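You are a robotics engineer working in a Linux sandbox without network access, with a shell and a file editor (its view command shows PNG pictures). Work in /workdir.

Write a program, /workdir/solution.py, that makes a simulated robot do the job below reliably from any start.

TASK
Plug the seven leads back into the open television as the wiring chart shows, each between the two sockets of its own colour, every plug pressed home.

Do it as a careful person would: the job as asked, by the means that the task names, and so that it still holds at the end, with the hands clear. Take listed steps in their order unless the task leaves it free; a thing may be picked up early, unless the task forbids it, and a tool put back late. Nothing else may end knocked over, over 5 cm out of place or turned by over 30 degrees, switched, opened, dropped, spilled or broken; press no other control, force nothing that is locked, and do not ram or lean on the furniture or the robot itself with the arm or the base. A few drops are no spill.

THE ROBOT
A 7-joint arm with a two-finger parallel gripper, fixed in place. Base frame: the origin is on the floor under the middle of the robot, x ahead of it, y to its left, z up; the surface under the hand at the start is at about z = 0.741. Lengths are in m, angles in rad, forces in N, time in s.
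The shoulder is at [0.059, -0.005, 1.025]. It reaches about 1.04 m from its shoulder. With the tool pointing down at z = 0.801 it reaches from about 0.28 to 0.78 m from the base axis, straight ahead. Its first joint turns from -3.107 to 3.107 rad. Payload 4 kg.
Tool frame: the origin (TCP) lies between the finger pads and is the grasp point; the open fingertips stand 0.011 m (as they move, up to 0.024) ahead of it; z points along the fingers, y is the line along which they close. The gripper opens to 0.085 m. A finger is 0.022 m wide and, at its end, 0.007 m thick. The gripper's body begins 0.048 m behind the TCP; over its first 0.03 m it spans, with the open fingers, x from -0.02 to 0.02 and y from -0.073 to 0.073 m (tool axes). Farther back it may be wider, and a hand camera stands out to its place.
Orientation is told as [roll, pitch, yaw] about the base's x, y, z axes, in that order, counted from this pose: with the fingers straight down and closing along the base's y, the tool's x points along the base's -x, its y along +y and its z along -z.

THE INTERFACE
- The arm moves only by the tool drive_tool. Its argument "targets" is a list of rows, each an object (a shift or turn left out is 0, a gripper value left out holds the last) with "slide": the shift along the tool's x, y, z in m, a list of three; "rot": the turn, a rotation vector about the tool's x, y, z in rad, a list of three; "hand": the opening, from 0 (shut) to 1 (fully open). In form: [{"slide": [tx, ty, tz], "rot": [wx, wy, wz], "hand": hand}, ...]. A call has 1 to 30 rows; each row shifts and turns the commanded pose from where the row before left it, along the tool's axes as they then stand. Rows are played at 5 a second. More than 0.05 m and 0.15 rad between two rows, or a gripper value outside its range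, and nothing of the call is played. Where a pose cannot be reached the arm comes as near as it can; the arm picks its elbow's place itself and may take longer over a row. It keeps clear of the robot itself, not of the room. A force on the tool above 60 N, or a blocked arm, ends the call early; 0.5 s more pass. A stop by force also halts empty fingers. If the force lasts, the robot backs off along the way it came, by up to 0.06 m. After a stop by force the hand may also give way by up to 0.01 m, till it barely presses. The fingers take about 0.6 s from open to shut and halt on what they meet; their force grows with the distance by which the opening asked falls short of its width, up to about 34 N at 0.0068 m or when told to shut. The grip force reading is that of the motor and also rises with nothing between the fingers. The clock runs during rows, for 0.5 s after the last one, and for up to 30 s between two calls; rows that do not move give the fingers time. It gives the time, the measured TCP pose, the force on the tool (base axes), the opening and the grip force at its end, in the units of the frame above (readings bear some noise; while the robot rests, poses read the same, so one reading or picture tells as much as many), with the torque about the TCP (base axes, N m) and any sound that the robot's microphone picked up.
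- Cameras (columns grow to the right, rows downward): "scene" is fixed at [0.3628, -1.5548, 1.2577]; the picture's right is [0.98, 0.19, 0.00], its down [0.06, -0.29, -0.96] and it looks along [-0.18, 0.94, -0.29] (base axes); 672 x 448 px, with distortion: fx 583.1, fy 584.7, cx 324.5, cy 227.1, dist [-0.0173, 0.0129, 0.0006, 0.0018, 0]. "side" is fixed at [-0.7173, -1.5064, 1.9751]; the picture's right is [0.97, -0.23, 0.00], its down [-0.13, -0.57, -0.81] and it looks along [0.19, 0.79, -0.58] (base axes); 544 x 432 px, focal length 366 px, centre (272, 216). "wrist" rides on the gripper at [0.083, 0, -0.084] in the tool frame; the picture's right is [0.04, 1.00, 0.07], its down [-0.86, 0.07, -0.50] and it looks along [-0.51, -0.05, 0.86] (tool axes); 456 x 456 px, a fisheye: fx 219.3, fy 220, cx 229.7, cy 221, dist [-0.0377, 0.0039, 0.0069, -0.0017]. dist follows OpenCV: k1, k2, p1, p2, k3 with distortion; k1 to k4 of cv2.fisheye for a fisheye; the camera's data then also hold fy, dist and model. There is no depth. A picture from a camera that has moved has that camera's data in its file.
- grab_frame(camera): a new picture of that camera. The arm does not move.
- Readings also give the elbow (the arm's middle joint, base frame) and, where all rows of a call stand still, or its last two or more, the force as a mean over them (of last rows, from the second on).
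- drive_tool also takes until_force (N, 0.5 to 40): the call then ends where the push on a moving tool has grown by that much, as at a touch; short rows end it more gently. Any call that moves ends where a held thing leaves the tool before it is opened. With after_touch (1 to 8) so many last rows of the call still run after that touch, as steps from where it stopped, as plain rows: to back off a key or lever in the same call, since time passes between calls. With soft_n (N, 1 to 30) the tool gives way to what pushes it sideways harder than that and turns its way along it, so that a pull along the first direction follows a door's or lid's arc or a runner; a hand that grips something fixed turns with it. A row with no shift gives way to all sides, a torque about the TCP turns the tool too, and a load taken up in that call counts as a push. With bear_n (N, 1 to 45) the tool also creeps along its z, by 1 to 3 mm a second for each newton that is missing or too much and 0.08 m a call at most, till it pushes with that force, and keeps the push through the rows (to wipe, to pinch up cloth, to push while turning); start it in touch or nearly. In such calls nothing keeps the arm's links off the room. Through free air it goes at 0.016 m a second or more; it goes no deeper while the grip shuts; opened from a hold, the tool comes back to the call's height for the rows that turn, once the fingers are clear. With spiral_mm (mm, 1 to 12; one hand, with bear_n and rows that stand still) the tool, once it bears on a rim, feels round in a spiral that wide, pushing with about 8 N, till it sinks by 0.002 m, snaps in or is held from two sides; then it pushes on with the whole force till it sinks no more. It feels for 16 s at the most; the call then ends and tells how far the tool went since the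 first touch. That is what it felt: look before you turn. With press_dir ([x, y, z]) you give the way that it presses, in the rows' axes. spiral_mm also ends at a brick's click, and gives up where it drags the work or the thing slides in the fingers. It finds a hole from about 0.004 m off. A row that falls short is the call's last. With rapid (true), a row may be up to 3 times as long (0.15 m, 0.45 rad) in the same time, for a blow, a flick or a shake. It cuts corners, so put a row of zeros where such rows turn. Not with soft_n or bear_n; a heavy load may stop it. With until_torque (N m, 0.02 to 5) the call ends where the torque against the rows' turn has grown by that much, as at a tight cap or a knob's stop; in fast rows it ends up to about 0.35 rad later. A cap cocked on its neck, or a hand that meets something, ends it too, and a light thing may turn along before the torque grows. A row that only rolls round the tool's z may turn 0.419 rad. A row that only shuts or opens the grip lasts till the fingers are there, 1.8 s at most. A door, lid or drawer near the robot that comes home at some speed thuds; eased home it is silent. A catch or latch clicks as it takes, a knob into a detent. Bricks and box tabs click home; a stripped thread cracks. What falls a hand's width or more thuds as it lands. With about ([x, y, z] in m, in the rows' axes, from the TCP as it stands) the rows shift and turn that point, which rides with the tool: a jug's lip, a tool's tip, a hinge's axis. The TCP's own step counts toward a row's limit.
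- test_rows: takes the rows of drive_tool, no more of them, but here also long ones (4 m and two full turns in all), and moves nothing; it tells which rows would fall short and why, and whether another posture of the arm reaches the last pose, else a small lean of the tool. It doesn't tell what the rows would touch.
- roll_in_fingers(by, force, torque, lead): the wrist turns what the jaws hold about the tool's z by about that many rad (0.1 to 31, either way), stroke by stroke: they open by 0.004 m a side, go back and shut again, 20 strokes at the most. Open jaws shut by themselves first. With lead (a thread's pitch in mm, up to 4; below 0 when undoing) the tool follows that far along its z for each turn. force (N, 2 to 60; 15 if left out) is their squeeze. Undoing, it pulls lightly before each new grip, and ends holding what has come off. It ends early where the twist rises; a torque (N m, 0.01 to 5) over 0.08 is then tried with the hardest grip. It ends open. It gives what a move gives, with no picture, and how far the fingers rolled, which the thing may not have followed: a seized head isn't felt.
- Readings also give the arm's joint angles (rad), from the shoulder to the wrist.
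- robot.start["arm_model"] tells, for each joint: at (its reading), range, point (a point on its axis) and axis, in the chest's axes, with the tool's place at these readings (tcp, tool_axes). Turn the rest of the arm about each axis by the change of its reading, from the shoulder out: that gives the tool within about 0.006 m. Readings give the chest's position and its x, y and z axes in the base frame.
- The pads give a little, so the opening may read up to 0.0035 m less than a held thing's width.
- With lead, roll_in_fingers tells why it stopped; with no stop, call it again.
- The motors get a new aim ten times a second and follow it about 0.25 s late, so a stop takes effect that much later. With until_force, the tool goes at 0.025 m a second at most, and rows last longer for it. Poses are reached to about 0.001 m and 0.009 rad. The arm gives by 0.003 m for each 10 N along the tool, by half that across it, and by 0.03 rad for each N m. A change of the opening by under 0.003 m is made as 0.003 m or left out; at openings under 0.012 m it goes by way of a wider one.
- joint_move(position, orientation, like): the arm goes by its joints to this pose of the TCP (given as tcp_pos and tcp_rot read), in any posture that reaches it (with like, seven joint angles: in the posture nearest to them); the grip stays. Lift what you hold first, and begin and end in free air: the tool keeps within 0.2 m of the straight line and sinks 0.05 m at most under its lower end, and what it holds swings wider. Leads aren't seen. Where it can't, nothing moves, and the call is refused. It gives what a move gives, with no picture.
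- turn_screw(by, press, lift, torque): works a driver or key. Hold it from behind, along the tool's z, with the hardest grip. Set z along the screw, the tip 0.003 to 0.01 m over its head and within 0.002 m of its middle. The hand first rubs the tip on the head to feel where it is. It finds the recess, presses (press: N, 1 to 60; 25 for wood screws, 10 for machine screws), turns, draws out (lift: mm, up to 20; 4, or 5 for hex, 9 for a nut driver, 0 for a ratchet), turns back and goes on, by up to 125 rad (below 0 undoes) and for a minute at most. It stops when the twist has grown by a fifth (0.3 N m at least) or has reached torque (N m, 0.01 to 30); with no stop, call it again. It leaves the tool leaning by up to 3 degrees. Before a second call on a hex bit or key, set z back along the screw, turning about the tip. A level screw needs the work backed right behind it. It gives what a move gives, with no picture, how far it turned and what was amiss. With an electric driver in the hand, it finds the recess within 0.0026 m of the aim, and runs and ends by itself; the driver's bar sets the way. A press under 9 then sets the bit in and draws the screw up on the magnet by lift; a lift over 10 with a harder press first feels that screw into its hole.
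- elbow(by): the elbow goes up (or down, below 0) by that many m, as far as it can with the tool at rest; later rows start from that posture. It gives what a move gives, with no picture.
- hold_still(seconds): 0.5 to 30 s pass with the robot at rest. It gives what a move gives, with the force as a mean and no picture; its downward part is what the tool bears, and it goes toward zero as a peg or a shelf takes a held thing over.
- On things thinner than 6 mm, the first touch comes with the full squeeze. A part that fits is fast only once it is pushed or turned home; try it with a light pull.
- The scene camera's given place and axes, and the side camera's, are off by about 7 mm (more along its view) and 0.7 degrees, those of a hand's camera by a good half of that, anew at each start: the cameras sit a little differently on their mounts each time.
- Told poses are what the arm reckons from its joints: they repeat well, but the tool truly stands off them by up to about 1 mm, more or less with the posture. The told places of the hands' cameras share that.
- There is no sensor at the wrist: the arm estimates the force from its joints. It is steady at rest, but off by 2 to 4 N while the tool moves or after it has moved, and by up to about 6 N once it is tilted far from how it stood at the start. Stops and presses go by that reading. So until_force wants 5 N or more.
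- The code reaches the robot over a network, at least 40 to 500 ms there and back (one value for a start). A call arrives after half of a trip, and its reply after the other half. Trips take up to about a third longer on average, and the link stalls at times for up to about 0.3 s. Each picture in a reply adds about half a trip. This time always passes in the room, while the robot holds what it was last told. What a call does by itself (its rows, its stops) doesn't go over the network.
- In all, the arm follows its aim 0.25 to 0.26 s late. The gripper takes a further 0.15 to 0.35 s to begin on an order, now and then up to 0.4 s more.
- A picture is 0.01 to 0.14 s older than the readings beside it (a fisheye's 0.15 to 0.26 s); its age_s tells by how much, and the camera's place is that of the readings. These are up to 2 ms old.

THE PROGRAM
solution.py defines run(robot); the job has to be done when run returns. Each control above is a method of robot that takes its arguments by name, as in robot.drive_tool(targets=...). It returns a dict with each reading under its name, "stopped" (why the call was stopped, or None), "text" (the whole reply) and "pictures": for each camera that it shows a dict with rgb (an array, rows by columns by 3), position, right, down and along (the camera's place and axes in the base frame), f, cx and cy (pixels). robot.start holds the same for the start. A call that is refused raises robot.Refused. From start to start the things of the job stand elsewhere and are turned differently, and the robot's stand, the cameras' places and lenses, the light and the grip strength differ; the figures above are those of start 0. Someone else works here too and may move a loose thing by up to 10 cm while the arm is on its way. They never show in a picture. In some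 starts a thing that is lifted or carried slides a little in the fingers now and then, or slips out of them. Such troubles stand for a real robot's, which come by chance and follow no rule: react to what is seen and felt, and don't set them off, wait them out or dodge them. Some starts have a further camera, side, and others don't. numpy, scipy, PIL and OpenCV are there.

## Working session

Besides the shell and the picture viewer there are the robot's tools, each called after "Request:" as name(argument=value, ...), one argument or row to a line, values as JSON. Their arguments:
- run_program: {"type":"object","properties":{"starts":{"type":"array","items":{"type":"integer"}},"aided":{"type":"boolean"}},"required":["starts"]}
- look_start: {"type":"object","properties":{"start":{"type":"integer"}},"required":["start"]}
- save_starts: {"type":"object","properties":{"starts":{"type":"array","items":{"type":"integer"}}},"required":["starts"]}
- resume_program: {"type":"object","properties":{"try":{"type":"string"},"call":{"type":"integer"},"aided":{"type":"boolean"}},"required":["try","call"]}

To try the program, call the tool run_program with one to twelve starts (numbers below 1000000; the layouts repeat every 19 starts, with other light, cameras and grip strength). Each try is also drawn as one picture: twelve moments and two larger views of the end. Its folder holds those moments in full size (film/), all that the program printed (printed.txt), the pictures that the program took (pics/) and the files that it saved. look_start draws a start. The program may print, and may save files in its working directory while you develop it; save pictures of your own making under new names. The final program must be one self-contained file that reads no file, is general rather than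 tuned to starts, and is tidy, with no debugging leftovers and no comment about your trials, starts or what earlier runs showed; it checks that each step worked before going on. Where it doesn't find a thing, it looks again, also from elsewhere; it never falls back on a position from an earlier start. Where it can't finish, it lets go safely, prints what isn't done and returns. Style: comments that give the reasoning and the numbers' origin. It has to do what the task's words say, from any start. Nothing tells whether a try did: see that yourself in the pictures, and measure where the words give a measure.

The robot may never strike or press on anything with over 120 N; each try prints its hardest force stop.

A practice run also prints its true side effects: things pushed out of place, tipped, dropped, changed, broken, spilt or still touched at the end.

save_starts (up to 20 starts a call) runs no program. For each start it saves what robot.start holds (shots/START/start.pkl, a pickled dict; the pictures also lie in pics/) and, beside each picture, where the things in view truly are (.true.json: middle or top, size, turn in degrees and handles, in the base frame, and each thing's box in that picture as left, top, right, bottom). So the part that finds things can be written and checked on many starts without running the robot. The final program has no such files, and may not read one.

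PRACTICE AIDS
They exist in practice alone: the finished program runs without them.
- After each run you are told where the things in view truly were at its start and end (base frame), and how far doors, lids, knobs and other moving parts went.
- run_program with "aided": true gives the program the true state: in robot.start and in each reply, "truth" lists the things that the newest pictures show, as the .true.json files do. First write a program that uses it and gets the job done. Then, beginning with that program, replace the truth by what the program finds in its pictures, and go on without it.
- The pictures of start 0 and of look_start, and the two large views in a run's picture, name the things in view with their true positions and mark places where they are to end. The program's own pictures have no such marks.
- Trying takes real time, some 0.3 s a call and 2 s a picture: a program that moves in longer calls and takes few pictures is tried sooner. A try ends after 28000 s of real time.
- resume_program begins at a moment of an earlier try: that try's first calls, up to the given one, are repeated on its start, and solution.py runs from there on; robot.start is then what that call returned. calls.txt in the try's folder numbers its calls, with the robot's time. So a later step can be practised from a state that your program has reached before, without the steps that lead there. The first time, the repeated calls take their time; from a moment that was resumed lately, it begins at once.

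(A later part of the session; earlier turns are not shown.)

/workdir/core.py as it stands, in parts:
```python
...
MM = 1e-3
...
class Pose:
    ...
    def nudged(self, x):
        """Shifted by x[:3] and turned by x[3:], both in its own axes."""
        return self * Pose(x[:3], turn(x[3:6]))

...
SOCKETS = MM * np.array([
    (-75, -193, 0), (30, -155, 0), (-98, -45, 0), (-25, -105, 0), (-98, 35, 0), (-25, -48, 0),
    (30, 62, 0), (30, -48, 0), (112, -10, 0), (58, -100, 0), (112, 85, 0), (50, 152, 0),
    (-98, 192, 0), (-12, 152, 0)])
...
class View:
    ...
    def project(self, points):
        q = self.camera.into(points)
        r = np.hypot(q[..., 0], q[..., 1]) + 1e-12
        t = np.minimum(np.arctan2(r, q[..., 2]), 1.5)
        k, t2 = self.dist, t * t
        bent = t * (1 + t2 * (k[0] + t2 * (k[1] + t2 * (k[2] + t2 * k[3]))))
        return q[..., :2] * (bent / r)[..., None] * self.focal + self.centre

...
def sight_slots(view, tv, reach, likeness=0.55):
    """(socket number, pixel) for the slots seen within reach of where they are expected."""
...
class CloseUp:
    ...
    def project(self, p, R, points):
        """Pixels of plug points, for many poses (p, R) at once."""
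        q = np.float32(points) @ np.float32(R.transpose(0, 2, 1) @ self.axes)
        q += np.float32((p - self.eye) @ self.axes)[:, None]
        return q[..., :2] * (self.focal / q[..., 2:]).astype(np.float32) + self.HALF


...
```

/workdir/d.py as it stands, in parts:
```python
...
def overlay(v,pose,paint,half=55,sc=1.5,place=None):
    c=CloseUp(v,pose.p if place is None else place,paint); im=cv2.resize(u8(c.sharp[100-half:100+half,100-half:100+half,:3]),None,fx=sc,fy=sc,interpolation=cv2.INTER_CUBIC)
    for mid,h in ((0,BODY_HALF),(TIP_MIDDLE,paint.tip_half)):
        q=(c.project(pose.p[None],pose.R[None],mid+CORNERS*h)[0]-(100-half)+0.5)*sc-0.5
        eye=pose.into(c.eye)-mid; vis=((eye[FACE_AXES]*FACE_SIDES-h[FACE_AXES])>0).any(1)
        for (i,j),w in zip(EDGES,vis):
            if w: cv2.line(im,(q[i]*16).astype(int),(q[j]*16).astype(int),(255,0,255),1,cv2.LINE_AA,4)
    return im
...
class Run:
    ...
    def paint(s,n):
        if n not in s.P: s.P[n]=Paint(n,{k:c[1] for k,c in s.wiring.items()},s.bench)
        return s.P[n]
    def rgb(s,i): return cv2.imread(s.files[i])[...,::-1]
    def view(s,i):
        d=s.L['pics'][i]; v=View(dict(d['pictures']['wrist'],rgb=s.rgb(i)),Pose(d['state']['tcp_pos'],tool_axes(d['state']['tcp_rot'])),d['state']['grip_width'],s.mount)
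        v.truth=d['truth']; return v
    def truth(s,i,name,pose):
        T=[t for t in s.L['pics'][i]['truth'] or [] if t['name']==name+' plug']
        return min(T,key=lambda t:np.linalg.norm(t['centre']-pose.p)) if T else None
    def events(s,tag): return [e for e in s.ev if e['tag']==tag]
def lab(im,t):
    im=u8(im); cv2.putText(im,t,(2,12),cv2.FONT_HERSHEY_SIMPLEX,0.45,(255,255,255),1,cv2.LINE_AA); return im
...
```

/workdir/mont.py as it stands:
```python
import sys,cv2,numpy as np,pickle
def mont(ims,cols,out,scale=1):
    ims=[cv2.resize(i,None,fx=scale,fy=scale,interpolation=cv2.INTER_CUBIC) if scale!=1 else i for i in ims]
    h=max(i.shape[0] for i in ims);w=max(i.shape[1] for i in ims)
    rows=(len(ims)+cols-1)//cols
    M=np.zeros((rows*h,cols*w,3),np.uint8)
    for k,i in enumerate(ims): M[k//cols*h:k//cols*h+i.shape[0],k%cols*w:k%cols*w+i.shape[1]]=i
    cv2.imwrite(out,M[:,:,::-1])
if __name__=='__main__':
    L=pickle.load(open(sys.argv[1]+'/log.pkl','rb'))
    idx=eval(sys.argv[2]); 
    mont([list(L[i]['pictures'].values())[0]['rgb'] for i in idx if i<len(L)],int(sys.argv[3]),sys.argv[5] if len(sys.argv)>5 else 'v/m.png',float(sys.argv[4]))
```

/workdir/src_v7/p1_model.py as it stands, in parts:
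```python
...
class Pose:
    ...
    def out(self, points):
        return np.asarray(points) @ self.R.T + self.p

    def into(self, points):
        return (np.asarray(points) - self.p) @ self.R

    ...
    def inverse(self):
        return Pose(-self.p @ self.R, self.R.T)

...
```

```bash
cd /workdir && export OMP_NUM_THREADS=1 OPENBLAS_NUM_THREADS=1; grep -vE '^ +fit|posture' runs/027_start112/printed.txt | sed -E 's/ +/ /g; s/ real.*//; s/stopped in row[^[]*//' | awk '/^== red 0/{f=1} f' | head -120 | cut -c1-190
```

```text
== red 0 t 486.3 pic 44 call 246
 tv shift [-0.24 -0.25 0. ] 0.0007
 found red 0.68 [-30. 347. -34.] None
 seen red 3 [array([-29.2, 347.9, -34.8]), array([-29.7, 347. , -34.3])] [178 0 0] TRUE-est [ 0.5 -0.6 0.9] tilt 90
 found pink 0.85 [-62. 296. -34.] None
 plan 11.83 plug [-30 347] socket [30 62] w 18 slant 33 g 3.89 tail 0 lean [-0.5 -0. ] lying [ 76 245] yaw 0.28 orbit None
 near 0.02 0.21 [ 0.25 0.47 -0. ] [178 2 -1] False [-0.68 0.18 19.62] TRUE-est [ 0.6 -0.1 1.1] tilt 90
 near 0 0.24 [0.05 0.15 0. ] [178 2 0] False [-0.37 -0.39 0.22] TRUE-est [0.6 0.1 1.1] tilt 90
 width 0.0184 wanted 0.018 [4.7 0.5 2.5]
 held [ 1.62 -0. 0.16] [ 0. -0.04 -0. ] 0.0184 TRUE-est [1. 1. 0.8] tilt 90
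 held [-3. 0. -0.33] [-0. 2.49 -0. ] 0.0184 TRUE-est [3.3 0.3 2.2] tilt 4
 level -0.58 [-2.4 2.4 8.3]
 feel [-0. -0.59 -0.86] 1.5
 push [ 1.5 -0.59 -0.86] [-2.4 1.17 0.12] False
 push [ 1.8 -0.67 -0.74] [-4.3 0.88 0.6 ] False
 push [ 2. -0.76 -0.71] [-8.7 1.05 2.11] False
 push [ 2.3 -0.91 -0.47] [-13. 0.89 2.66] False
 push [ 3.7 -1.06 -0.64] [-13. 1.64 3.19] False
 push [ 4.7 -0.64 -0.64] [-14.4 -0.52 3.21] False
 push [ 4.8 -0.72 -0.52] [-18.8 1.26 3.7 ] False
 push [ 8.3 -0.46 -0.68] [-16.7 -0.71 3.67] True
== red 1 t 591.4 pic 52 call 295
 tv shift [0.06 0.12 0. ] 0.0005
 found pink 0.65 [ 89. 245. -34.] None
 found pink 0.88 [-149. 279. -35.] [-144. 278. -38.]
 found red 0.72 [ 61. 254. -30.] [ 61. 255. -24.]
 seen red 3 [array([ 75.9, 245.1, -30.4]), array([ 60.9, 254. , -29.9])] [98 25 4] TRUE-est [0.7 1.2 1.3] tilt 64
 found pink 0.79 [ 89. 244. -34.] None
 plan 6.76 plug [ 61 254] socket [ 30 -48] w 18 slant 33 g 5.21 tail 0 lean [0.5 0. ] lying None yaw -1.52 orbit -2.99
 near 0.02 0.11 [ 0.11 -0.21 0. ] [98 26 4] False [-0.45 0.56 19.28] TRUE-est [0.9 1.3 1.4] tilt 64
 near 0 0.14 [-0.21 0.59 -0. ] [106 25 8] False [-0.3 -0. -0.72] TRUE-est [0.9 0.4 0.3] tilt 65
 width 0.0188 wanted 0.018 [1.9 0.4 0.7]
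 held [ 2.08 -0. 0.29] [-0. 0.17 0. ] 0.0188 TRUE-est [0.2 2.9 0.7] tilt 66
 held [-0.16 0. 0.09] [-0. -0.45 0. ] 0.0188 TRUE-est [0.9 1.9 0.4] tilt 10
 level 2.38 [-0.7 0.2 1.2]
 level 0.0988 [2.6 1.5 5.8]
 feel [-0. 0.26 -0.27] 1.4
 push [ 1.4 0.26 -0.27] [-2.5 1.79 -1.47] False
 push [ 1.4 0.26 -0.27] [-4.6 1.5 -1.4] False
 push [ 1.4 0.28 -0.17] [-8.2 1.42 -2.1 ] False
 push [ 1.4 0.3 -0.07] [-11.7 1.2 -0.91] False
 push [1.7 0.26 0.14] [-14.5 1.17 -1.01] False
 push [1.8 0.35 0.53] [-18.5 0.29 -2.02] False
 push [1.8 0.26 0.56] [-22. 1.31 -1.24] False
 push [2.2 0.3 1.99] [-23.2 0.41 0.53] False
 held [-1.18 0. 0.05] [0. 3.29 0. ] 0.0188 TRUE-est [ 0.8 2.4 -0.1] tilt 9
 level 1.96 [ 3.4 -0.6 3.8]
 level 0.0005 [1.5 0.4 4.4]
 feel [ 0. -0.23 0.3 ] 1.6
 push [ 1.6 -0.23 0.3 ] [-5.3 0.21 1.7 ] False
 push [ 1.7 -0.2 0.39] [-8.2 0.28 0.76] False
 push [ 1.7 -0.18 0.49] [-12. 0.49 -0.01] False
 push [ 1.8 -0.25 0.61] [-15.7 0.37 -0.5 ] False
 push [ 1.8 -0.21 1.22] [-19.5 0.29 -0.79] False
 push [ 1.9 -0.21 1.63] [-23.3 0.12 -1.46] False
 push [ 1.9 -0.08 1.7 ] [-26.5 0.11 -0.22] False
 push [ 2.8 -0.55 3.57] [-25.8 -2.15 0.65] False
 push [ 3.2 -0.79 4.66] [-27.49 -2.42 3.7 ] False
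 push [ 4.4 -1.16 6.09] [-29.19 -4.1 4.02] False
 push [ 5.6 -1.28 7.25] [-28.49 -5.07 7.14] False
 push [ 7.7 -1.37 9.34] [-29.59 -2.94 11.15] False
 push [15.9 0.34 8.29] [-18.89 -1.76 10.03] False
 push [ 7.3 -0.25 0.61] [-5.9 -1.22 -1.55] False
 push [ 7.4 -0.17 0.49] [-8.9 -1.49 -1.38] False
 push [ 7.4 -0.05 0.56] [-12.3 -1.59 -1.76] False
 push [ 7.5 -0.03 0.66] [-16. -1.45 -2.42] False
 push [ 7.5 -0.03 0.66] [-19.4 -0.29 -1.47] False
 push [7.7 0.02 0.85] [-22.9 -0.27 -1.78] False
 push [7.9 0.19 1.12] [-26.1 -0.03 -2.04] False
 push [7.9 0.19 1.12] [-28.2 -0.33 -1.14] False
 push [10.8 0.1 1.96] [-26.8 -0.59 -0.15] False
 held [-1.51 0. -0.51] [ 0. 1. -0.] 0.018 TRUE-est [-3. 0. 6.8] tilt 42
 level 2.47 [ 2.1 -0.7 -0.7]
 level 2.9 [ 0.7 -1.1 0.3]
 level 3.0 [ 1.1 -1. -2.1]
 level 0.7 [ 1.1 -0.8 3.5]
 feel [-0. 0.51 1.82] 1.4
 push [1.4 0.51 1.82] [0.3 1.47 6.33] False
 push [1.5 0.53 1.92] [-3.4 1.27 4.32] False
 push [1.6 0.53 1.92] [-7.1 1.22 3.72] False
 push [1.7 0.48 2.13] [-11.1 0.76 1.05] False
 push [1.8 0.48 2.13] [-14.9 0.8 0.42] False
 push [1.9 0.48 2.13] [-18.6 0.87 -0.11] False
 push [2.4 0.27 2.08] [-22.2 0.82 -0.71] False
 push [2.9 0.44 2.76] [-24.7 0.96 -0.54] False
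 push [3.7 0.27 2.91] [-25.3 0.09 1.74] False
 push [5.1 0.46 4.1 ] [-25.7 -0.57 0.77] False
 push [5.9 0.29 4.24] [-27.6 -0.38 0.31] False
 push [6.9 0.24 4.87] [-33.1 -0.99 -0.46] False
 push [7.8 0.22 5.18] [-32.5 -0.75 -0.73] False
 push [8.9 0.34 5.67] [-34. -0.07 -1.72] False
 push [10.6 0.46 5.74] [-38.2 -0.34 -1.55] False
 push [5.9 0.85 2.76] [-6.3 -0.57 0.66] False
 push [5.9 0.78 2.88] [-10.2 -0.5 0.13] False
 push [5.8 0.73 3.1 ] [-14. -0.5 -0.69] False
 push [5.8 0.73 3.1 ] [-17.3 -0.8 0.21] False
 push [5.9 0.66 3.22] [-20.8 -0.8 -0.62] False
 push [6. 0.56 3.25] [-24.5 -0.76 -0.83] False
 push [6.1 0.58 3.34] [-28.1 -0.52 -1.92] False
 push [6.5 0.78 3.29] [-27.8 0.77 -1.31] False
 push [7.3 0.63 3.54] [-32.3 -0.07 -0.9 ] False
 push [8.4 0.83 3.49] [-31.9 0.42 -1.02] False
 push [10.3 0.56 3.66] [-33.8 0.52 -1.87] False
 plan 15.38 plug [ 61 254] GROUND [ 52 -96] w 18 slant 32 g 5.21 tail 0 lean [-0.1 0.5] lying None yaw -1.53 orbit -0.0376
red lead: its plug did not snap in
== red 1 t 858.8 pic 71 call 476
 tv shift [-0.14 0.25 0. ] 0.0002
 found pink 0.77 [ 89. 245. -33.] None
 found pink 0.91 [-149. 279. -35.] [-144. 278. -38.]
 found red 0.0 None [ 63. -123. -11.]
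 seen red 3 [array([ 52.1, -96.5, 12.5])] None None
 plan 21.93 plug [ 63 -123] GROUND [ 41 213] w 4 slant 71 g 2.6 tail 0.074 lean [-0. -0.] lying None yaw 2.51 orbit 3.01
 width 0.0012 wanted 0.004 [ 0.9 -0.5 1.7]
== red 1 t 978.2 pic 85 call 531
 tv shift [0.11 0.18 0. ] 0.0005
 found red 0.29 [ 55. 251. -13.] [ 45. 257. -17.]
 seen red 3 [array([ 45.7, 283.6, -11.3]), array([ 55.1, 250.6, -13.1])] [ 4 36 133] TRUE-est [-1.2 -4.8 3.6] tilt 36
 found pink 0.81 [ 89. 245. -34.] None
 plan 3.83 plug [ 55 251] socket [ 30 -48] w 18 slant 18 g 0.37 tail 0 lean [-0.3 0. ] lying None yaw -3.92 orbit -3.08
 near 0.02 0.54 [-1.68 1.31 -0.03] [ 8 32 126] False [-0.09 0.8 19.69] TRUE-est [-0.1 -4. 3.3] tilt 36
```

```bash
cd /workdir && export OMP_NUM_THREADS=1 OPENBLAS_NUM_THREADS=1; grep -E '^==|lead:|   plan|snag|carry stop|slots|tv shift \[ *-?([0-9]{2}|[2-9])|found brown|width' runs/028_start118/printed.txt | sed -E 's/ +/ /g; s/ real.*//;' | cut -c1-250; python3 - <<'E'
from d import *
r=Run('028_start118')
print(len(r.files))
idx=[e['pic'] for e in r.events('state')]
print(idx)
I=[0]+[i for k in idx for i in (k-1,k+1)]+[len(r.files)-1]
mont([lab(r.rgb(i),str(i)) for i in I[:16]],4,'v/m.png',0.85)
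E
```

```text
 found brown 0.75 [ -3. 265. -35.] None
 found brown 0.36 [202. 136. -35.] [ 53. 302. -41.]
== brown 0 t 137.1 pic 11 call 36
 found brown 0.71 [ -4. 265. -36.] None
 plan 15.46 plug [ -4 265] GROUND [-60 270] w 12 slant -83 g 1.0 tail 0 lean [-0. 0.] lying [188 270] yaw 0.52 orbit None
 width 0.0185 wanted 0.012 [0.7 0.4 3.6]
== brown 0 t 239.9 pic 17 call 66
 tv shift [13.61 -8.9 0. ] -0.0603
 found brown 0.0 None None
brown lead: its plug is not where it was expected
== brown 0 t 256.6 pic 22 call 81
 found brown 0.6 [-68. 280. -33.] None
 found brown -0.0443 [-101. 192. 13.] [133. 202. -14.]
 found brown 0.5 [-69. 281. -31.] None
 found brown 0.2 [-27. 109. 15.] None
 found brown 0.18 [-102. 193. 10.] None
 plan 0.49 plug [-69 281] socket [-12 152] w 18 slant 18 g 0.54 tail 0 lean [0.3 0. ] lying [-89 299] yaw -3.21 orbit None
 width 0.0185 wanted 0.018 [ 5.8 -2.6 0.2]
 plan 20.12 plug [-68 280] GROUND [-90 274] w 18 slant 16 g 0.54 tail 0 lean [0.7 0.1] lying [157 289] yaw 3.11 orbit None
brown lead: its socket is not to be felt
== brown 0 t 518.3 pic 45 call 188
 tv shift [-67.23 28.73 0. ] 0.28
 found brown 0.72 [266. 191. -35.] None
 found brown 0.27 [ 51. 246. -23.] None
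 plan 11.78 plug [ 51 246] socket [-12 152] w 18 slant 36 g 1.67 tail 0 lean [0.6 0. ] lying [-58 -49] yaw -2.89 orbit None
 width 0.0185 wanted 0.018 [ 0.1 -2.4 -0.2]
== brown 1 t 652.7 pic 59 call 261
 found brown 0.8 [-66. -17. -11.] [-74. -24. -19.]
 plan 13.53 plug [-66 -17] GROUND [83 23] w 12 slant -90 g 1.0 tail 0 lean [0. 0.] lying None yaw -0.1 orbit 0.94
 width 0.018 wanted 0.012 [ 1.4 -1. 1.4]
== brown 1 t 723.4 pic 67 call 300
 found brown 0.57 [79. 22. -9.] [ 75. 13. -11.]
 plan 6.03 plug [79 22] socket [-98 192] w 18 slant 36 g 2.09 tail 0 lean [0.6 0. ] lying None yaw 0.44 orbit -2.58
 width 0.0185 wanted 0.018 [-1.8 -0.7 2. ]
 plan 16.87 plug [80 23] GROUND [137 288] w 18 slant 37 g 2.09 tail 0 lean [-0.4 -0.4] lying None yaw 0.69 orbit -1.91
brown lead: its plug did not snap in
== brown 1 t 970.6 pic 77 call 493
 found brown 0.22 [ 63. 269. -28.] [73. 27. -8.]
 plan 4.24 plug [ 63 269] socket [-98 192] w 12 slant -45 g 2.41 tail 0 lean [-0. 0.7] lying None yaw 1.74 orbit 1.62
 width 0.012 wanted 0.012 [-0.2 0.5 2.4]
87
[14, 40, 52, 62, 70, 81]
```

View /workdir/v/m.png

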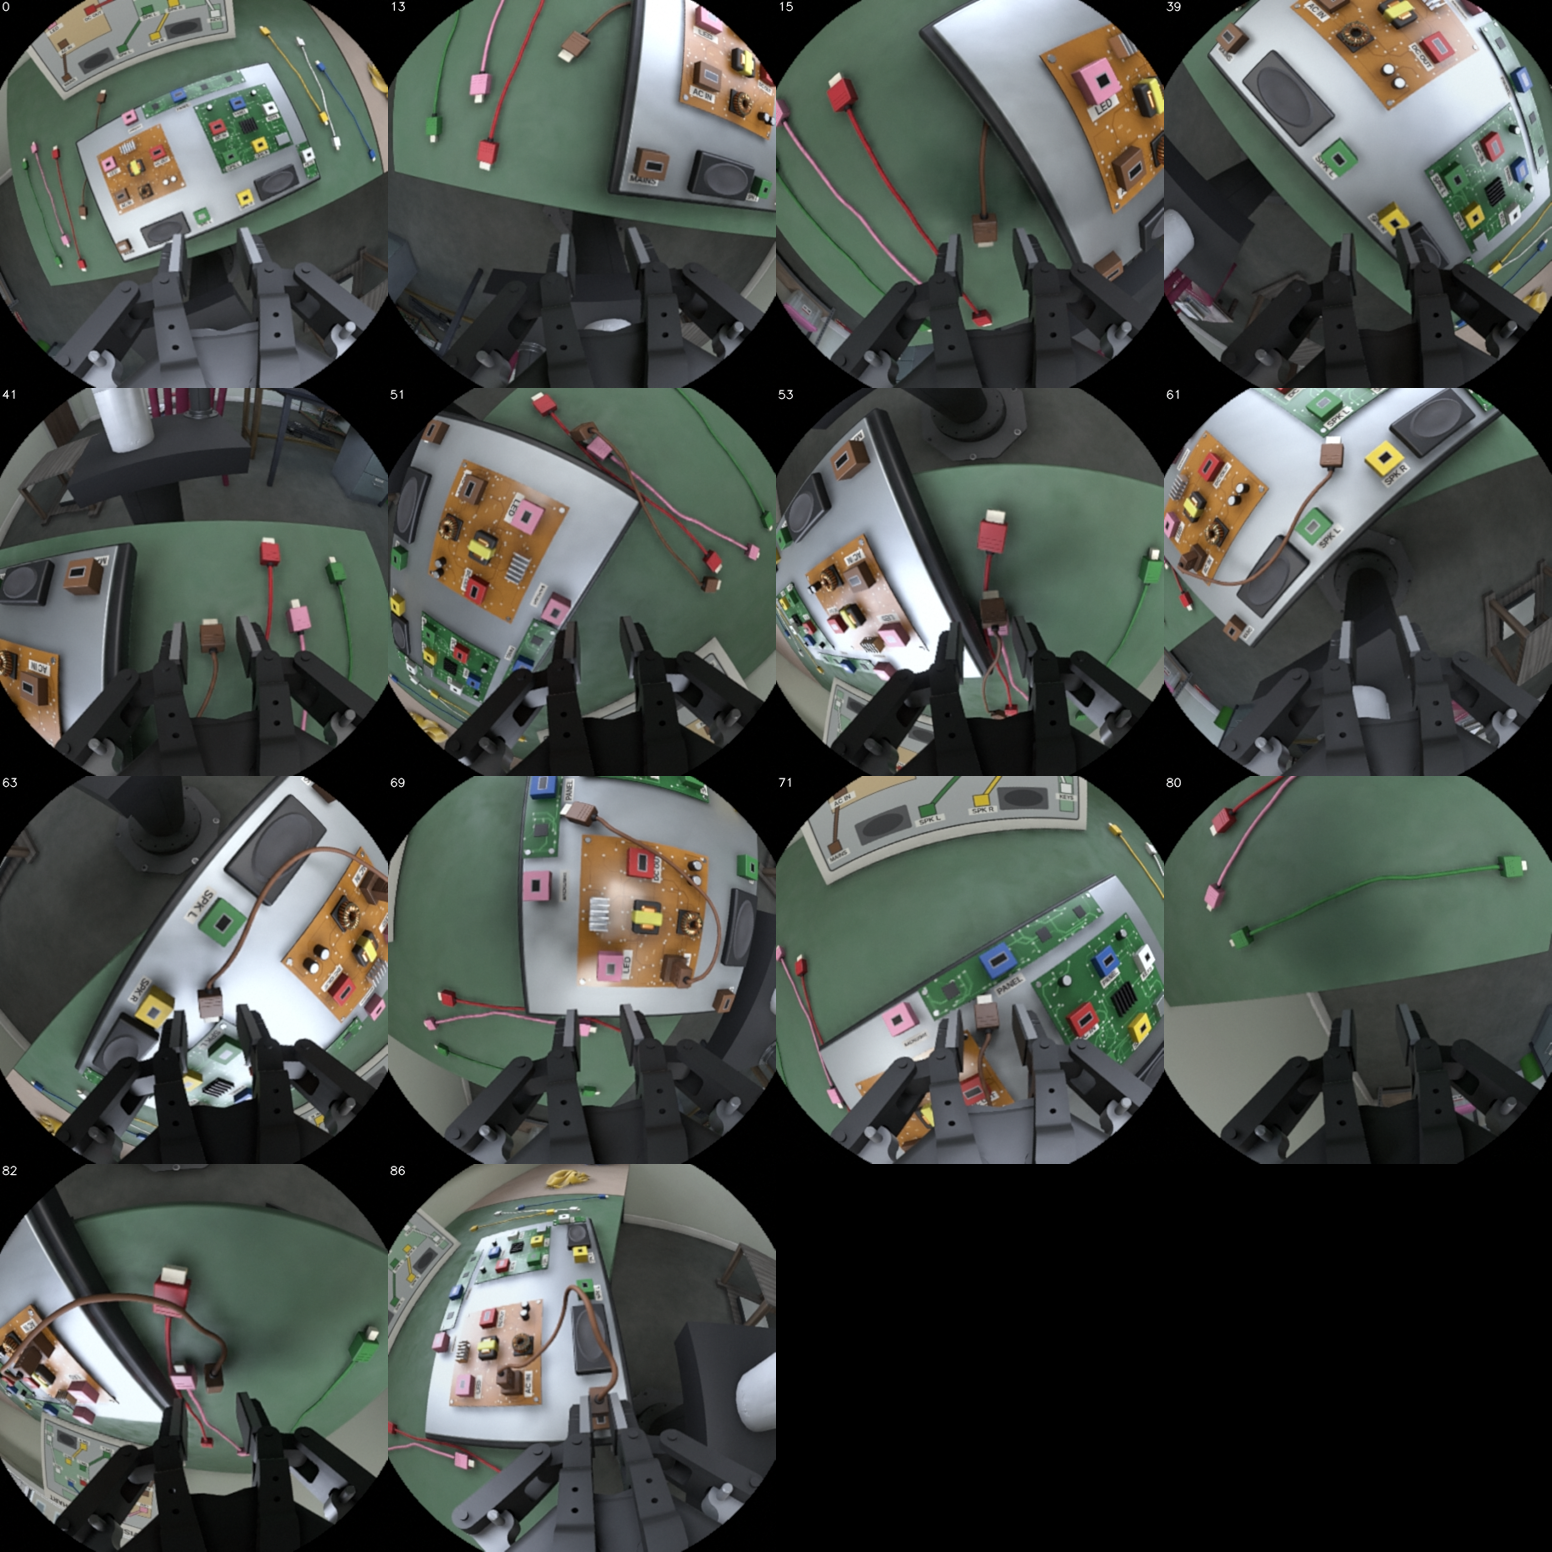

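```bash
cd /workdir && export OMP_NUM_THREADS=1 OPENBLAS_NUM_THREADS=1; grep -vE '^ +fit|posture' runs/028_start118/printed.txt | sed -E 's/ +/ /g; s/ real.*//;' | awk '/^== brown 0/{f=1} f' | head -52 | cut -c1-200; python3 - <<'E'
from d import *
r=Run('028_start118')
I=[17,18,19,24,27,29,43,44]
mont([lab(r.rgb(i),str(i)) for i in I],4,'v/m.png',0.85)
E
```

```text
== brown 0 t 137.1 pic 11 call 36
 tv shift [0.02 0.17 0. ] 0.0001
 found brown 0.71 [ -4. 265. -36.] None
 seen brown 3 [array([ -2.8, 264.6, -35.5]), array([ -4.1, 265.2, -36. ])] [150 7 0] TRUE-est [ 0.4 -0.8 0.3] tilt 81
 plan 15.46 plug [ -4 265] GROUND [-60 270] w 12 slant -83 g 1.0 tail 0 lean [-0. 0.] lying [188 270] yaw 0.52 orbit None
 near 0.02 0.12 [-0.09 0.78 0.01] [149 7 0] False [ 0.11 0.25 20.1 ] TRUE-est [-0.1 -0.1 0.3] tilt 81
 near 0 0.15 [-0.08 0.13 0. ] [150 7 1] False [ 0.29 -0.03 1. ] TRUE-est [-0.2 -0.1 0.2] tilt 81
 width 0.0185 wanted 0.012 [0.7 0.4 3.6]
== brown 0 t 239.9 pic 17 call 66
 tv shift [13.61 -8.9 0. ] -0.0603
 tv shift [-0.01 -0.89 0. ] -0.0012
 found brown 0.0 None None
 seen brown 3 [array([157.2, 288.9, -34. ])] None None
brown lead: its plug is not where it was expected
== brown 0 t 256.6 pic 22 call 81
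 tv shift [-0.16 -0.6 0. ] -0.0006
 found brown 0.6 [-68. 280. -33.] None
 found brown -0.0443 [-101. 192. 13.] [133. 202. -14.]
 found brown 0.5 [-69. 281. -31.] None
 seen brown 3 [array([-67.6, 280. , -33.5]), array([-69. , 280.8, -31.1])] [-176 25 3] TRUE-est [ 1. -0.3 -0.1] tilt 62
 found brown 0.2 [-27. 109. 15.] None
 seen brown 3 [array([-101.2, 191.6, 13. ]), array([-26.7, 108.9, 14.5])] [-173 37 52] TRUE-est [ 45.8 -126.9 124.3] tilt 62
 found brown 0.18 [-102. 193. 10.] None
 seen brown 3 [array([-26.7, 108.9, 14.5]), array([-102. , 192.9, 9.8])] [ 88 -4 -13] TRUE-est [81.9 13.7 53.3] tilt 62
 plan 0.49 plug [-69 281] socket [-12 152] w 18 slant 18 g 0.54 tail 0 lean [0.3 0. ] lying [-89 299] yaw -3.21 orbit None
 near 0.02 0.11 [ 0.91 -1.43 -0.01] [-176 26 5] False [-0.91 -1.15 19.58] TRUE-est [ 1.9 -1.6 0.5] tilt 62
 near 0 0.11 [-0.04 0.26 0. ] [-175 27 7] False [-0.02 0.43 -0.32] TRUE-est [ 1.8 -1.4 0.6] tilt 62
 width 0.0185 wanted 0.018 [ 5.8 -2.6 0.2]
 held [ 0.2 -0. -0.05] [-0. 0.22 0. ] 0.0185 TRUE-est [ 1.7 -0.3 0.5] tilt 62
 held [-0.18 0. -0.04] [ 0. -1.23 -0. ] 0.018 TRUE-est [ 1.7 0.7 -1.3] tilt 2
 level 3.04 [-0.1 0.2 0. ]
 level 2.9 [ 0. -0.5 -1.7]
 level 3.3 [2. 0. 0.7]
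 level 2.8 [ 1.1 0.4 -0.2]
 level 2.9 [ 1.9 -2.1 -1.8]
 level 2.2 [1.8 0.8 1.9]
 plan 20.12 plug [-68 280] GROUND [-90 274] w 18 slant 16 g 0.54 tail 0 lean [0.7 0.1] lying [157 289] yaw 3.11 orbit None
brown lead: its socket is not to be felt
== brown 0 t 518.3 pic 45 call 188
 tv shift [-67.23 28.73 0. ] 0.28
 tv shift [-0.17 -0.55 0. ] -0.0013
 found brown 0.72 [266. 191. -35.] None
 seen brown 3 [array([288.1, 187.3, -34. ]), array([265.6, 191.1, -35.2])] [28 0 0] TRUE-est [ 0.4 0.5 -1.1] tilt 88
 found red 0.74 [247. 216. -36.] None
 found brown 0.27 [ 51. 246. -23.] None
 seen brown 3 [array([ 46.2, 242. , -27.6]), array([ 50.6, 246. , -22.8])] [-172 57 27] TRUE-est [-0.2 -0.3 1.5] tilt 34
 plan 11.78 plug [ 51 246] socket [-12 152] w 18 slant 36 g 1.67 tail 0 lean [0.6 0. ] lying [-58 -49] yaw -2.89 orbit None
 near 0.02 0.67 [ 1.64 -0.18 0.05] [-171 57 28] False [-0.11 -0.41 19.96] TRUE-est [ 0.6 -0.2 3. ] tilt 34
 near 0 0.66 [3.61 1.51 0.1 ] [-175 65 15] False [ 0.39 -0.52 0.96] TRUE-est [2. 1.3 6.5] tilt 34
 near 0 0.68 [-0.03 1.31 -0.02] [168 70 2] False [-0.64 -0.18 -0.74] TRUE-est [1.2 3.7 6.6] tilt 34
 near 0 0.69 [-3.96 -2.61 -0.08] [-172 54 26] False [ 0.53 0.27 -0.44] TRUE-est [ 0.6 -0.2 2.3] tilt 34
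 width 0.0185 wanted 0.018 [ 0.1 -2.4 -0.2]
```

View /workdir/v/m.png

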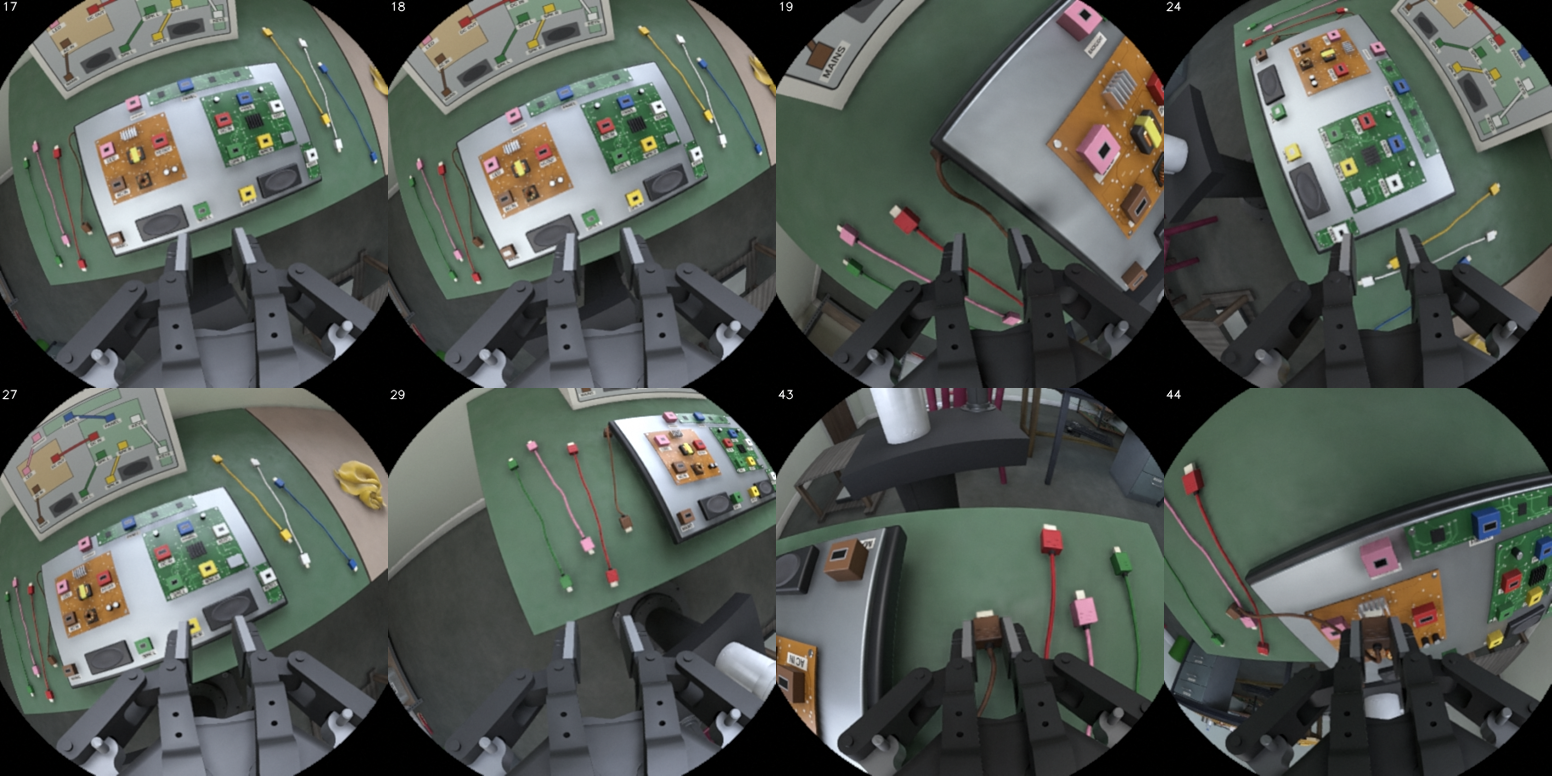

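```bash
cd /workdir && export OMP_NUM_THREADS=1 OPENBLAS_NUM_THREADS=1; python3 - <<'E'
from d import *
r=Run('028_start118')
tv=r.events('state')[1]['tv']
c=tv.out((0.135,0.218,-0.034)); ims=[]
for i in [19,20,21,25,26,28,29,30]:
    v=r.view(i); q=v.project(c).round().astype(int)
    im=np.pad(v.rgb,((60,60),(60,60),(0,0)))[q[1]+15:q[1]+105,q[0]+15:q[0]+105]
    if im.shape[:2]==(90,90): ims.append(lab(cv2.resize(im*1.6,None,fx=4,fy=4,interpolation=cv2.INTER_CUBIC),str(i)))
    print(i,[(t['name'],(tv.into(np.array(t['centre']))*1e3).round(),t.get('size')) for t in v.truth if t['name']=='brown plug'])
mont(ims,4,'v/m.png',1)
E
sed -n 52,70p runs/028_start118/calls.txt | cut -c1-100; head -3 runs/028_start118/calls.txt; sed -n 95,112p runs/028_start118/calls.txt | cut -c1-100; sed -n '/    def drive/,/    def grip/p' src/p4_arm.py; sed -n 118,140p src/p1_model.py
```

```text
19 [('brown plug', array([119., 226., -27.]), [0.018, 0.012, 0.028])]
20 [('brown plug', array([-74., 281., -33.]), [0.018, 0.012, 0.028]), ('brown plug', array([119., 226., -27.]), [0.018, 0.012, 0.028])]
21 [('brown plug', array([119., 226., -27.]), [0.018, 0.012, 0.028])]
25 [('brown plug', array([-74., 281., -33.]), [0.018, 0.012, 0.028]), ('brown plug', array([119., 226., -27.]), [0.018, 0.012, 0.028])]
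26 [('brown plug', array([-74., 281., -33.]), [0.018, 0.012, 0.028])]
28 [('brown plug', array([-74., 281., -33.]), [0.018, 0.012, 0.028]), ('brown plug', array([119., 226., -27.]), [0.018, 0.012, 0.028])]
29 [('brown plug', array([-74., 281., -33.]), [0.018, 0.012, 0.028]), ('brown plug', array([119., 226., -27.]), [0.018, 0.012, 0.028])]
30 []
52 94.0 s drive_tool
53 94.8 s drive_tool
54 94.9 s grab_frame
55 99.8 s drive_tool
56 100.6 s drive_tool
57 100.7 s grab_frame
58 102.4 s drive_tool
59 104.9 s joint_move
60 106.7 s drive_tool
61 107.5 s drive_tool
62 107.6 s grab_frame
63 112.1 s drive_tool
64 112.8 s drive_tool
65 112.9 s grab_frame
66 115.8 s drive_tool
67 116.6 s drive_tool
68 116.7 s grab_frame
69 124.3 s drive_tool
70 125.1 s drive_tool
1 1.6 s drive_tool
2 2.4 s drive_tool
3 9.4 s joint_move
95 189.2 s drive_tool
96 190.0 s drive_tool
97 190.0 s grab_frame
98 191.1 s drive_tool
99 192.4 s drive_tool
100 193.2 s drive_tool
101 193.3 s grab_frame
102 194.9 s drive_tool
103 209.7 s drive_tool
104 214.0 s drive_tool
105 226.7 s drive_tool
106 228.6 s drive_tool
107 230.0 s drive_tool
108 231.0 s drive_tool
109 239.2 s drive_tool
110 239.9 s drive_tool
111 242.5 s drive_tool
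112 244.0 s drive_tool
    def drive(self, rows, **options):
        """Plays rows; False if something stopped them."""
        try:
            self.state = self.robot.drive_tool(targets=rows, **options)
        except self.robot.Refused as refusal:
            raise Setback(f'a move was refused ({refusal})') from refusal
        self.sounds += str(self.state.get('heard') or '')
        return not self.state['stopped']

    def follow(self, path, pace=1.0, guard=None):
        """Goes through poses in straight lines; False if stopped, as by 'guard' newtons more."""
        steps = in_steps([self.pose] + path, 0.045 * pace, 0.14 * pace)     # within a row's limits
        rows = as_rows([self.pose] + steps)
        options = {'until_force': guard} if guard else {}
        if not all(self.drive(rows[i:i + 30], **options) for i in range(0, len(rows), 30)):
            return False
        # A row out of reach falls short without a word.
        distance, angle = self.pose.gap(path[-1])
        return distance < 0.015 and angle < 0.06

    def grip(self, opening):
# Television frame: origin in the middle, level with the socket tops, x toward the chart,
# y to the left. Every socket's slot runs along y.
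BENCH_Z = -40.5 * MM
SOCKETS = MM * np.array([
    (-75, -193, 0), (30, -155, 0), (-98, -45, 0), (-25, -105, 0), (-98, 35, 0), (-25, -48, 0),
    (30, 62, 0), (30, -48, 0), (112, -10, 0), (58, -100, 0), (112, 85, 0), (50, 152, 0),
    (-98, 192, 0), (-12, 152, 0)])
# Sockets are filled from the middle outward, so that no lead is laid out across a finished one.
SOCKET_TURNS = np.repeat([6, 1, 0, 2, 3, 4, 5], 2)
SOCKET_HALF, TV_HALF = MM * np.array([(10.5, 12.0), (135, 218)])

# Rough colours: they only name the sockets, whose true shades then tell the leads apart.
COLOURS = {
    'white': (200, 200, 200), 'yellow': (200, 170, 40), 'green': (35, 110, 50),
    'red': (165, 35, 35), 'blue': (30, 65, 150), 'pink': (205, 130, 165), 'brown': (95, 60, 35)}

# The television's other parts as boxes: x from, x to, y from, y to, top (mm), rough colour.
DARK, STEEL, BOARD, ORANGE = (45, 45, 50), (170, 175, 185), (45, 105, 60), (175, 110, 55)
TV_PARTS = [
    (-135, 135, -218, 218, -15, DARK), (-127, 127, -211, 211, -15, STEEL),      # case, back plate
    (-47, 82, -175, -26, -11, BOARD), (-43, 77, 40, 175, -11, ORANGE),          # main, power board
    (97, 127, -139, 60, -11, BOARD), (-120, -50, -209, -179, -11, BOARD),       # panel, key board
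    (-117, -78, -154, -72, -2, DARK), (-117, -78, 64, 146, -2, DARK),           # speakers
```

View /workdir/v/m.png

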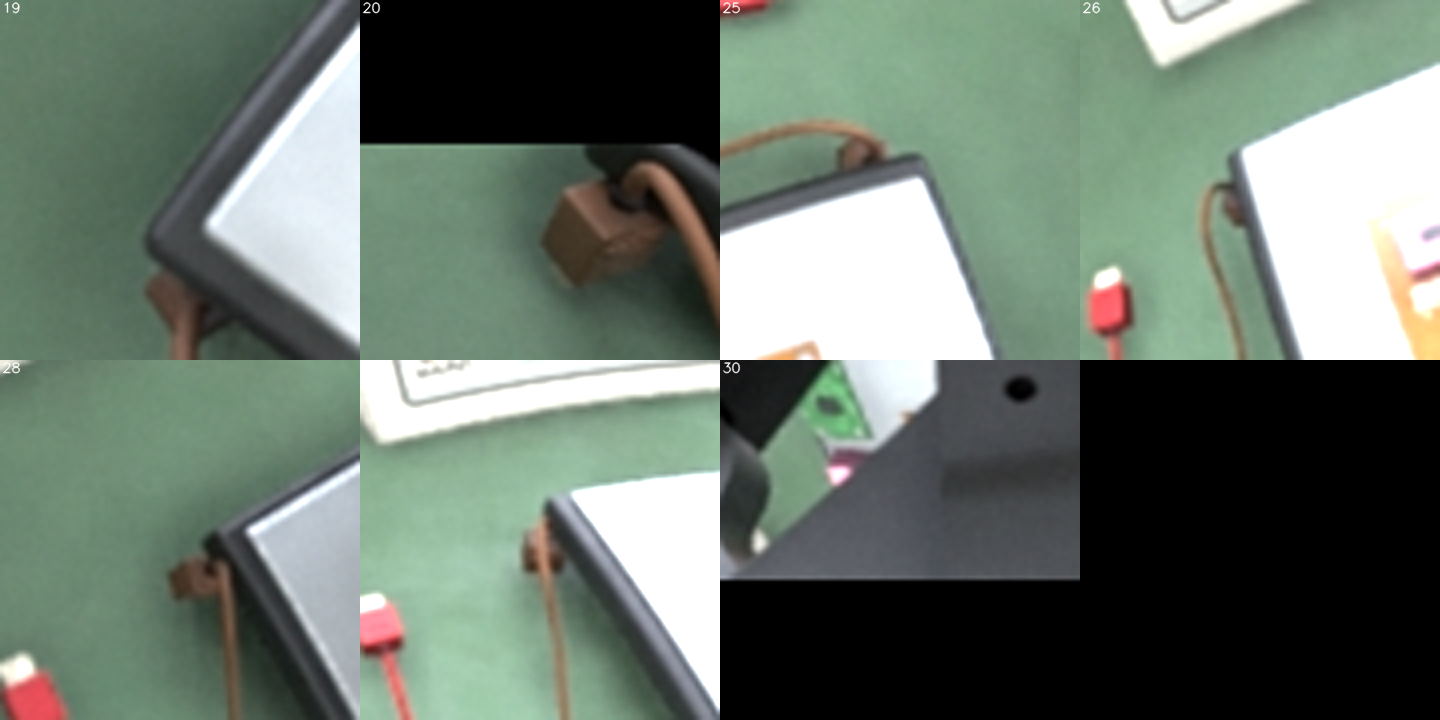

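```bash
cd /workdir && export OMP_NUM_THREADS=1 OPENBLAS_NUM_THREADS=1; cat > t61.py <<'E'
from d import *
def refit(views,tv):
    x=np.zeros(6)
    for reach in (24,12,6,3):
        S=[sight_slots(v,tv.nudged(x),reach*MM) for v in views]
        f=lambda x:np.concatenate([v.project(tv.nudged(x).out(SOCKETS)[[k for k,_ in s]])-[p for _,p in s] for v,s in zip(views,S) if s]).ravel()
        fit=least_squares(f,x,loss='cauchy',f_scale=reach/8,x_scale=MM); x=fit.x
    print([len(s) for s in S],np.median(np.abs(fit.fun)).round(2),(x*1e3).round(1))
    return tv.nudged(x)
if __name__=='__main__':
    r=Run('028_start118'); tv=r.events('state')[1]['tv']
    t=refit([r.view(i) for i in range(23,28)],tv); print(t.R[2,:2]*1e3,t.p,r.tv.p)
    ims=[]
    for n,I in (('027_start118',[14,15,16]),('020_start42',[113,114,115,116]),('017_start23',[])):
        r=Run(n); c=r.tv.out((0.06,0.218,-0.034))
        for i in I:
            v=r.view(i); q=v.project(c).round().astype(int); print(n,i,(r.tv.into(v.camera.p)*1e3).round())
            im=np.pad(v.rgb,((90,90),(90,90),(0,0)))[q[1]+20:q[1]+160,q[0]+20:q[0]+160]
            if im.shape[:2]==(140,140): ims.append(lab(cv2.resize(im*1.8,None,fx=2.7,fy=2.7,interpolation=cv2.INTER_CUBIC),n+' '+str(i)))
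    mont(ims,4,'v/m.png',1)
E
python3 t61.py; grep -h "seen brown" runs/017_start23/printed.txt runs/020_start42/printed.txt runs/011_start4/printed.txt | sed -E 's/ +/ /g' | grep -E '26[4-8]\.' | cut -c1-170
```

```text
[12, 11, 8, 11, 11] 0.15 [-1.5 -0.1 13.  57.5  0.   6.9]
[ 0.1866 57.495 ] [ 0.4712 -0.2184  0.8023] [ 0.4603 -0.208   0.7898]
027_start118 14 [-71. 254. 143.]
027_start118 15 [ 12. 377. 122.]
027_start118 16 [ 70. 231.  95.]
020_start42 113 [ 60. 186. 150.]
020_start42 114 [-71. 257. 130.]
020_start42 115 [ 12. 381. 108.]
020_start42 116 [ 69. 228.  79.]
 seen brown 3 [array([ -2.6, 267.6, -38.9]), array([ -3. , 267.4, -38.3])] [146 0 0] TRUE-est [-0.4 0.3 0.6] tilt 90
 seen brown 3 [array([135.8, 292.8, -31.2]), array([ 64.7, 265.6, -27.8])] [-55 -13 100] TRUE-est [1.1 0.1 0.5] tilt 105
 seen brown 3 [array([ -2.8, 266.5, -38.1]), array([ -3. , 266.9, -38.5])] [146 0 0] TRUE-est [0.2 0.1 0.3] tilt 90
 seen brown 3 [array([ -2.7, 264. , -34.5]), array([ -3.6, 265.3, -34.5])] [array([147, 0, 0])] ['TRUE-est [ 0.1 -0.7 -4.6] tilt 90']
```

View /workdir/v/m.png

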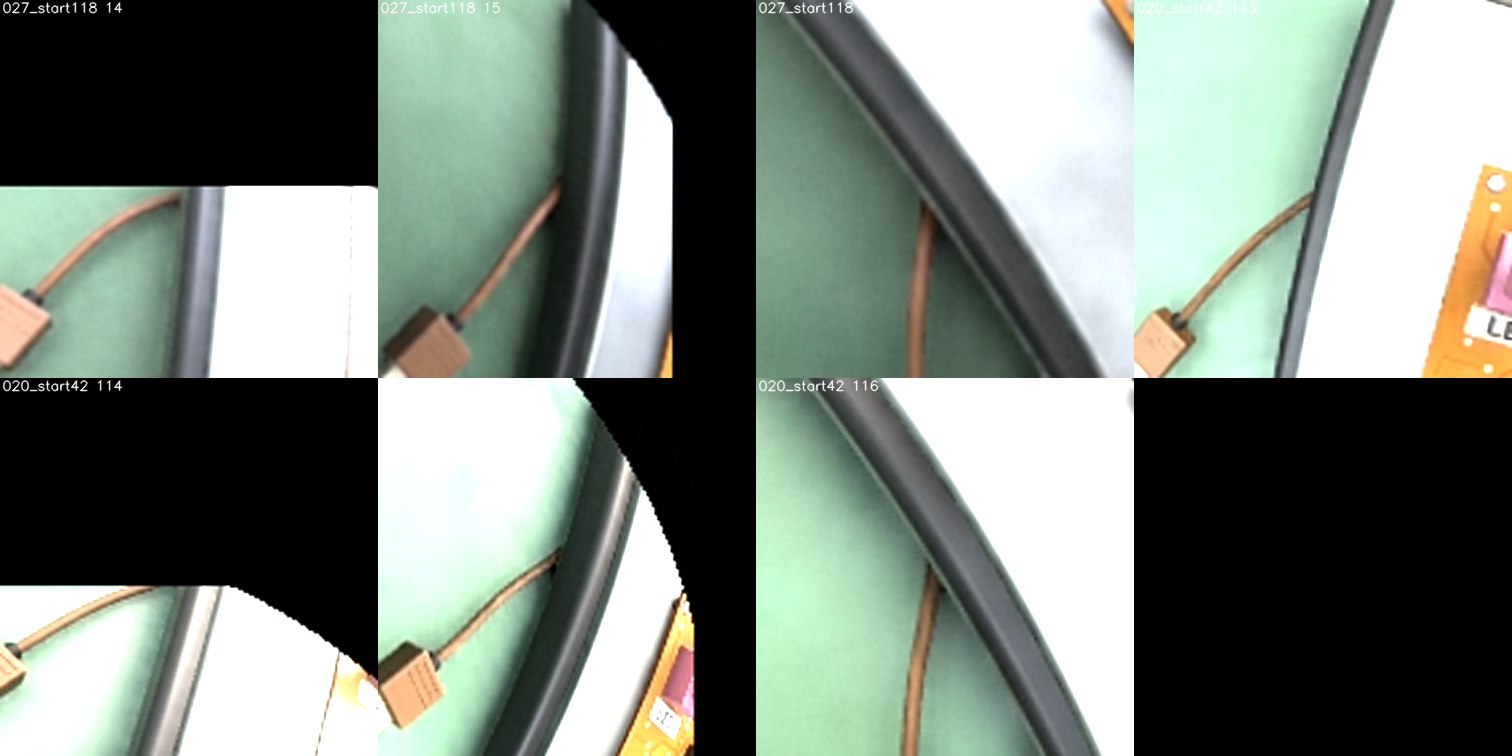

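```bash
cd /workdir && export OMP_NUM_THREADS=1 OPENBLAS_NUM_THREADS=1; python3 - <<'E'
from d import *
r=Run('027_start112'); ims=[]
for e in r.events('near')+r.events('held'):
    if 52<=e['pic']<=71:
        v=r.view(e['pic']); P=e['plug'] if e['tag']=='near' else v.tool*e['seen']
        t=r.truth(e['pic'],'red',P); print(e['tag'],e['pic'],{k:t[k] for k in t if k not in('box','name','size')}, 'held',((v.tool.inverse()*P).p*1e3).round(1),(v.tool.inverse()*P).R[:,0].round(2),P.R[:,0].round(2))
        ims.append(lab(overlay(v,P,r.paint('red'),95,2),f"{e['tag']} {e['pic']}"))
ims+=[lab(cv2.resize(r.rgb(i),(380,380)),str(i)) for i in (64,69,71,72,81,82)]
mont(ims,4,'v/m.png',1)
E
sed -n '/^def fit_held/,/^def /p' src/p3_plugs.py; sed -n '/^def squared_up/,/^def /p' src/p3_plugs.py src/p5_plan.py src/p1_model.py
```

```text
near 65 {'centre': [0.59, 0.105, 0.754], 'yaw': -8.0, 'tilt': 64, 'foot_top_z': [0.742, 0.766]} held [-17.4  -1.1  43.5] [ 0.52 -0.25  0.82] [ 0.09  0.9  -0.44]
near 66 {'centre': [0.59, 0.105, 0.753], 'yaw': -1.0, 'tilt': 65, 'foot_top_z': [0.741, 0.766]} held [-5.8 -0.2 27.2] [ 0.52 -0.35  0.78] [-0.03  0.91 -0.42]
held 67 {'centre': [0.59, 0.107, 0.753], 'yaw': -10.0, 'tilt': 66, 'foot_top_z': [0.741, 0.764]} held [-4.4 -0.  28.8] [ 0.53 -0.    0.85] [ 0.32  0.85 -0.43]
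held 68 {'centre': [0.489, -0.184, 0.82], 'yaw': -107.0, 'tilt': 10, 'foot_top_z': [0.805, 0.836]} held [-4.4  0.  28.6] [ 0.54 -0.    0.84] [ 0.01  0.   -1.  ]
held 69 {'centre': [0.488, -0.183, 0.822], 'yaw': -108.0, 'tilt': 9, 'foot_top_z': [0.807, 0.838]} held [-5.  -0.  27.8] [ 0.49 -0.    0.87] [-0.06  0.02 -1.  ]
held 70 {'centre': [0.494, -0.187, 0.825], 'yaw': -103.0, 'tilt': 42, 'foot_top_z': [0.811, 0.84]} held [-6.2  0.  26.7] [0.47 0.   0.88] [-0.02  0.01 -1.  ]
def fit_held(view, paint, held, doubt):
    """The pose, in the tool frame, of the plug between the pads; 'doubt' widens the search."""
    guess, closing = view.tool * held, closing_axis(held)
    closeup = CloseUp(view, guess.p, paint)
    closeup.marks[..., 3] = 1
    spreads = np.array([3 * MM * doubt, 1.5 * MM * doubt, 1.5 * MM * doubt, 0.005, 0.005, 0.005])
    spreads[[closing, 3 + closing]] = MM, 0.03 * doubt
    _, pose = refit(view, closeup, paint, [guess], guess.R, spreads)
    return squared_up(view.tool.inverse() * pose, closing)


# ---------------------------------------------------------------------------
# Following cords
# ---------------------------------------------------------------------------

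# A cord is kept as points this far apart.
LINK = 0.01
Cord = collections.namedtuple('Cord', 'points evidence')


def cord_evidence(views, paint, a, b):
def squared_up(held, closing):
    """A plug's pose in the tool frame once the pads have centred it and turned it flat."""
    across = held.R[:, closing] * np.copysign(1, held.R[1, closing])
    return Pose(held.p * (1, 0, 1), shortest_turn(across, (0, 1, 0)) @ held.R)


def fit_held(view, paint, held, doubt):
```

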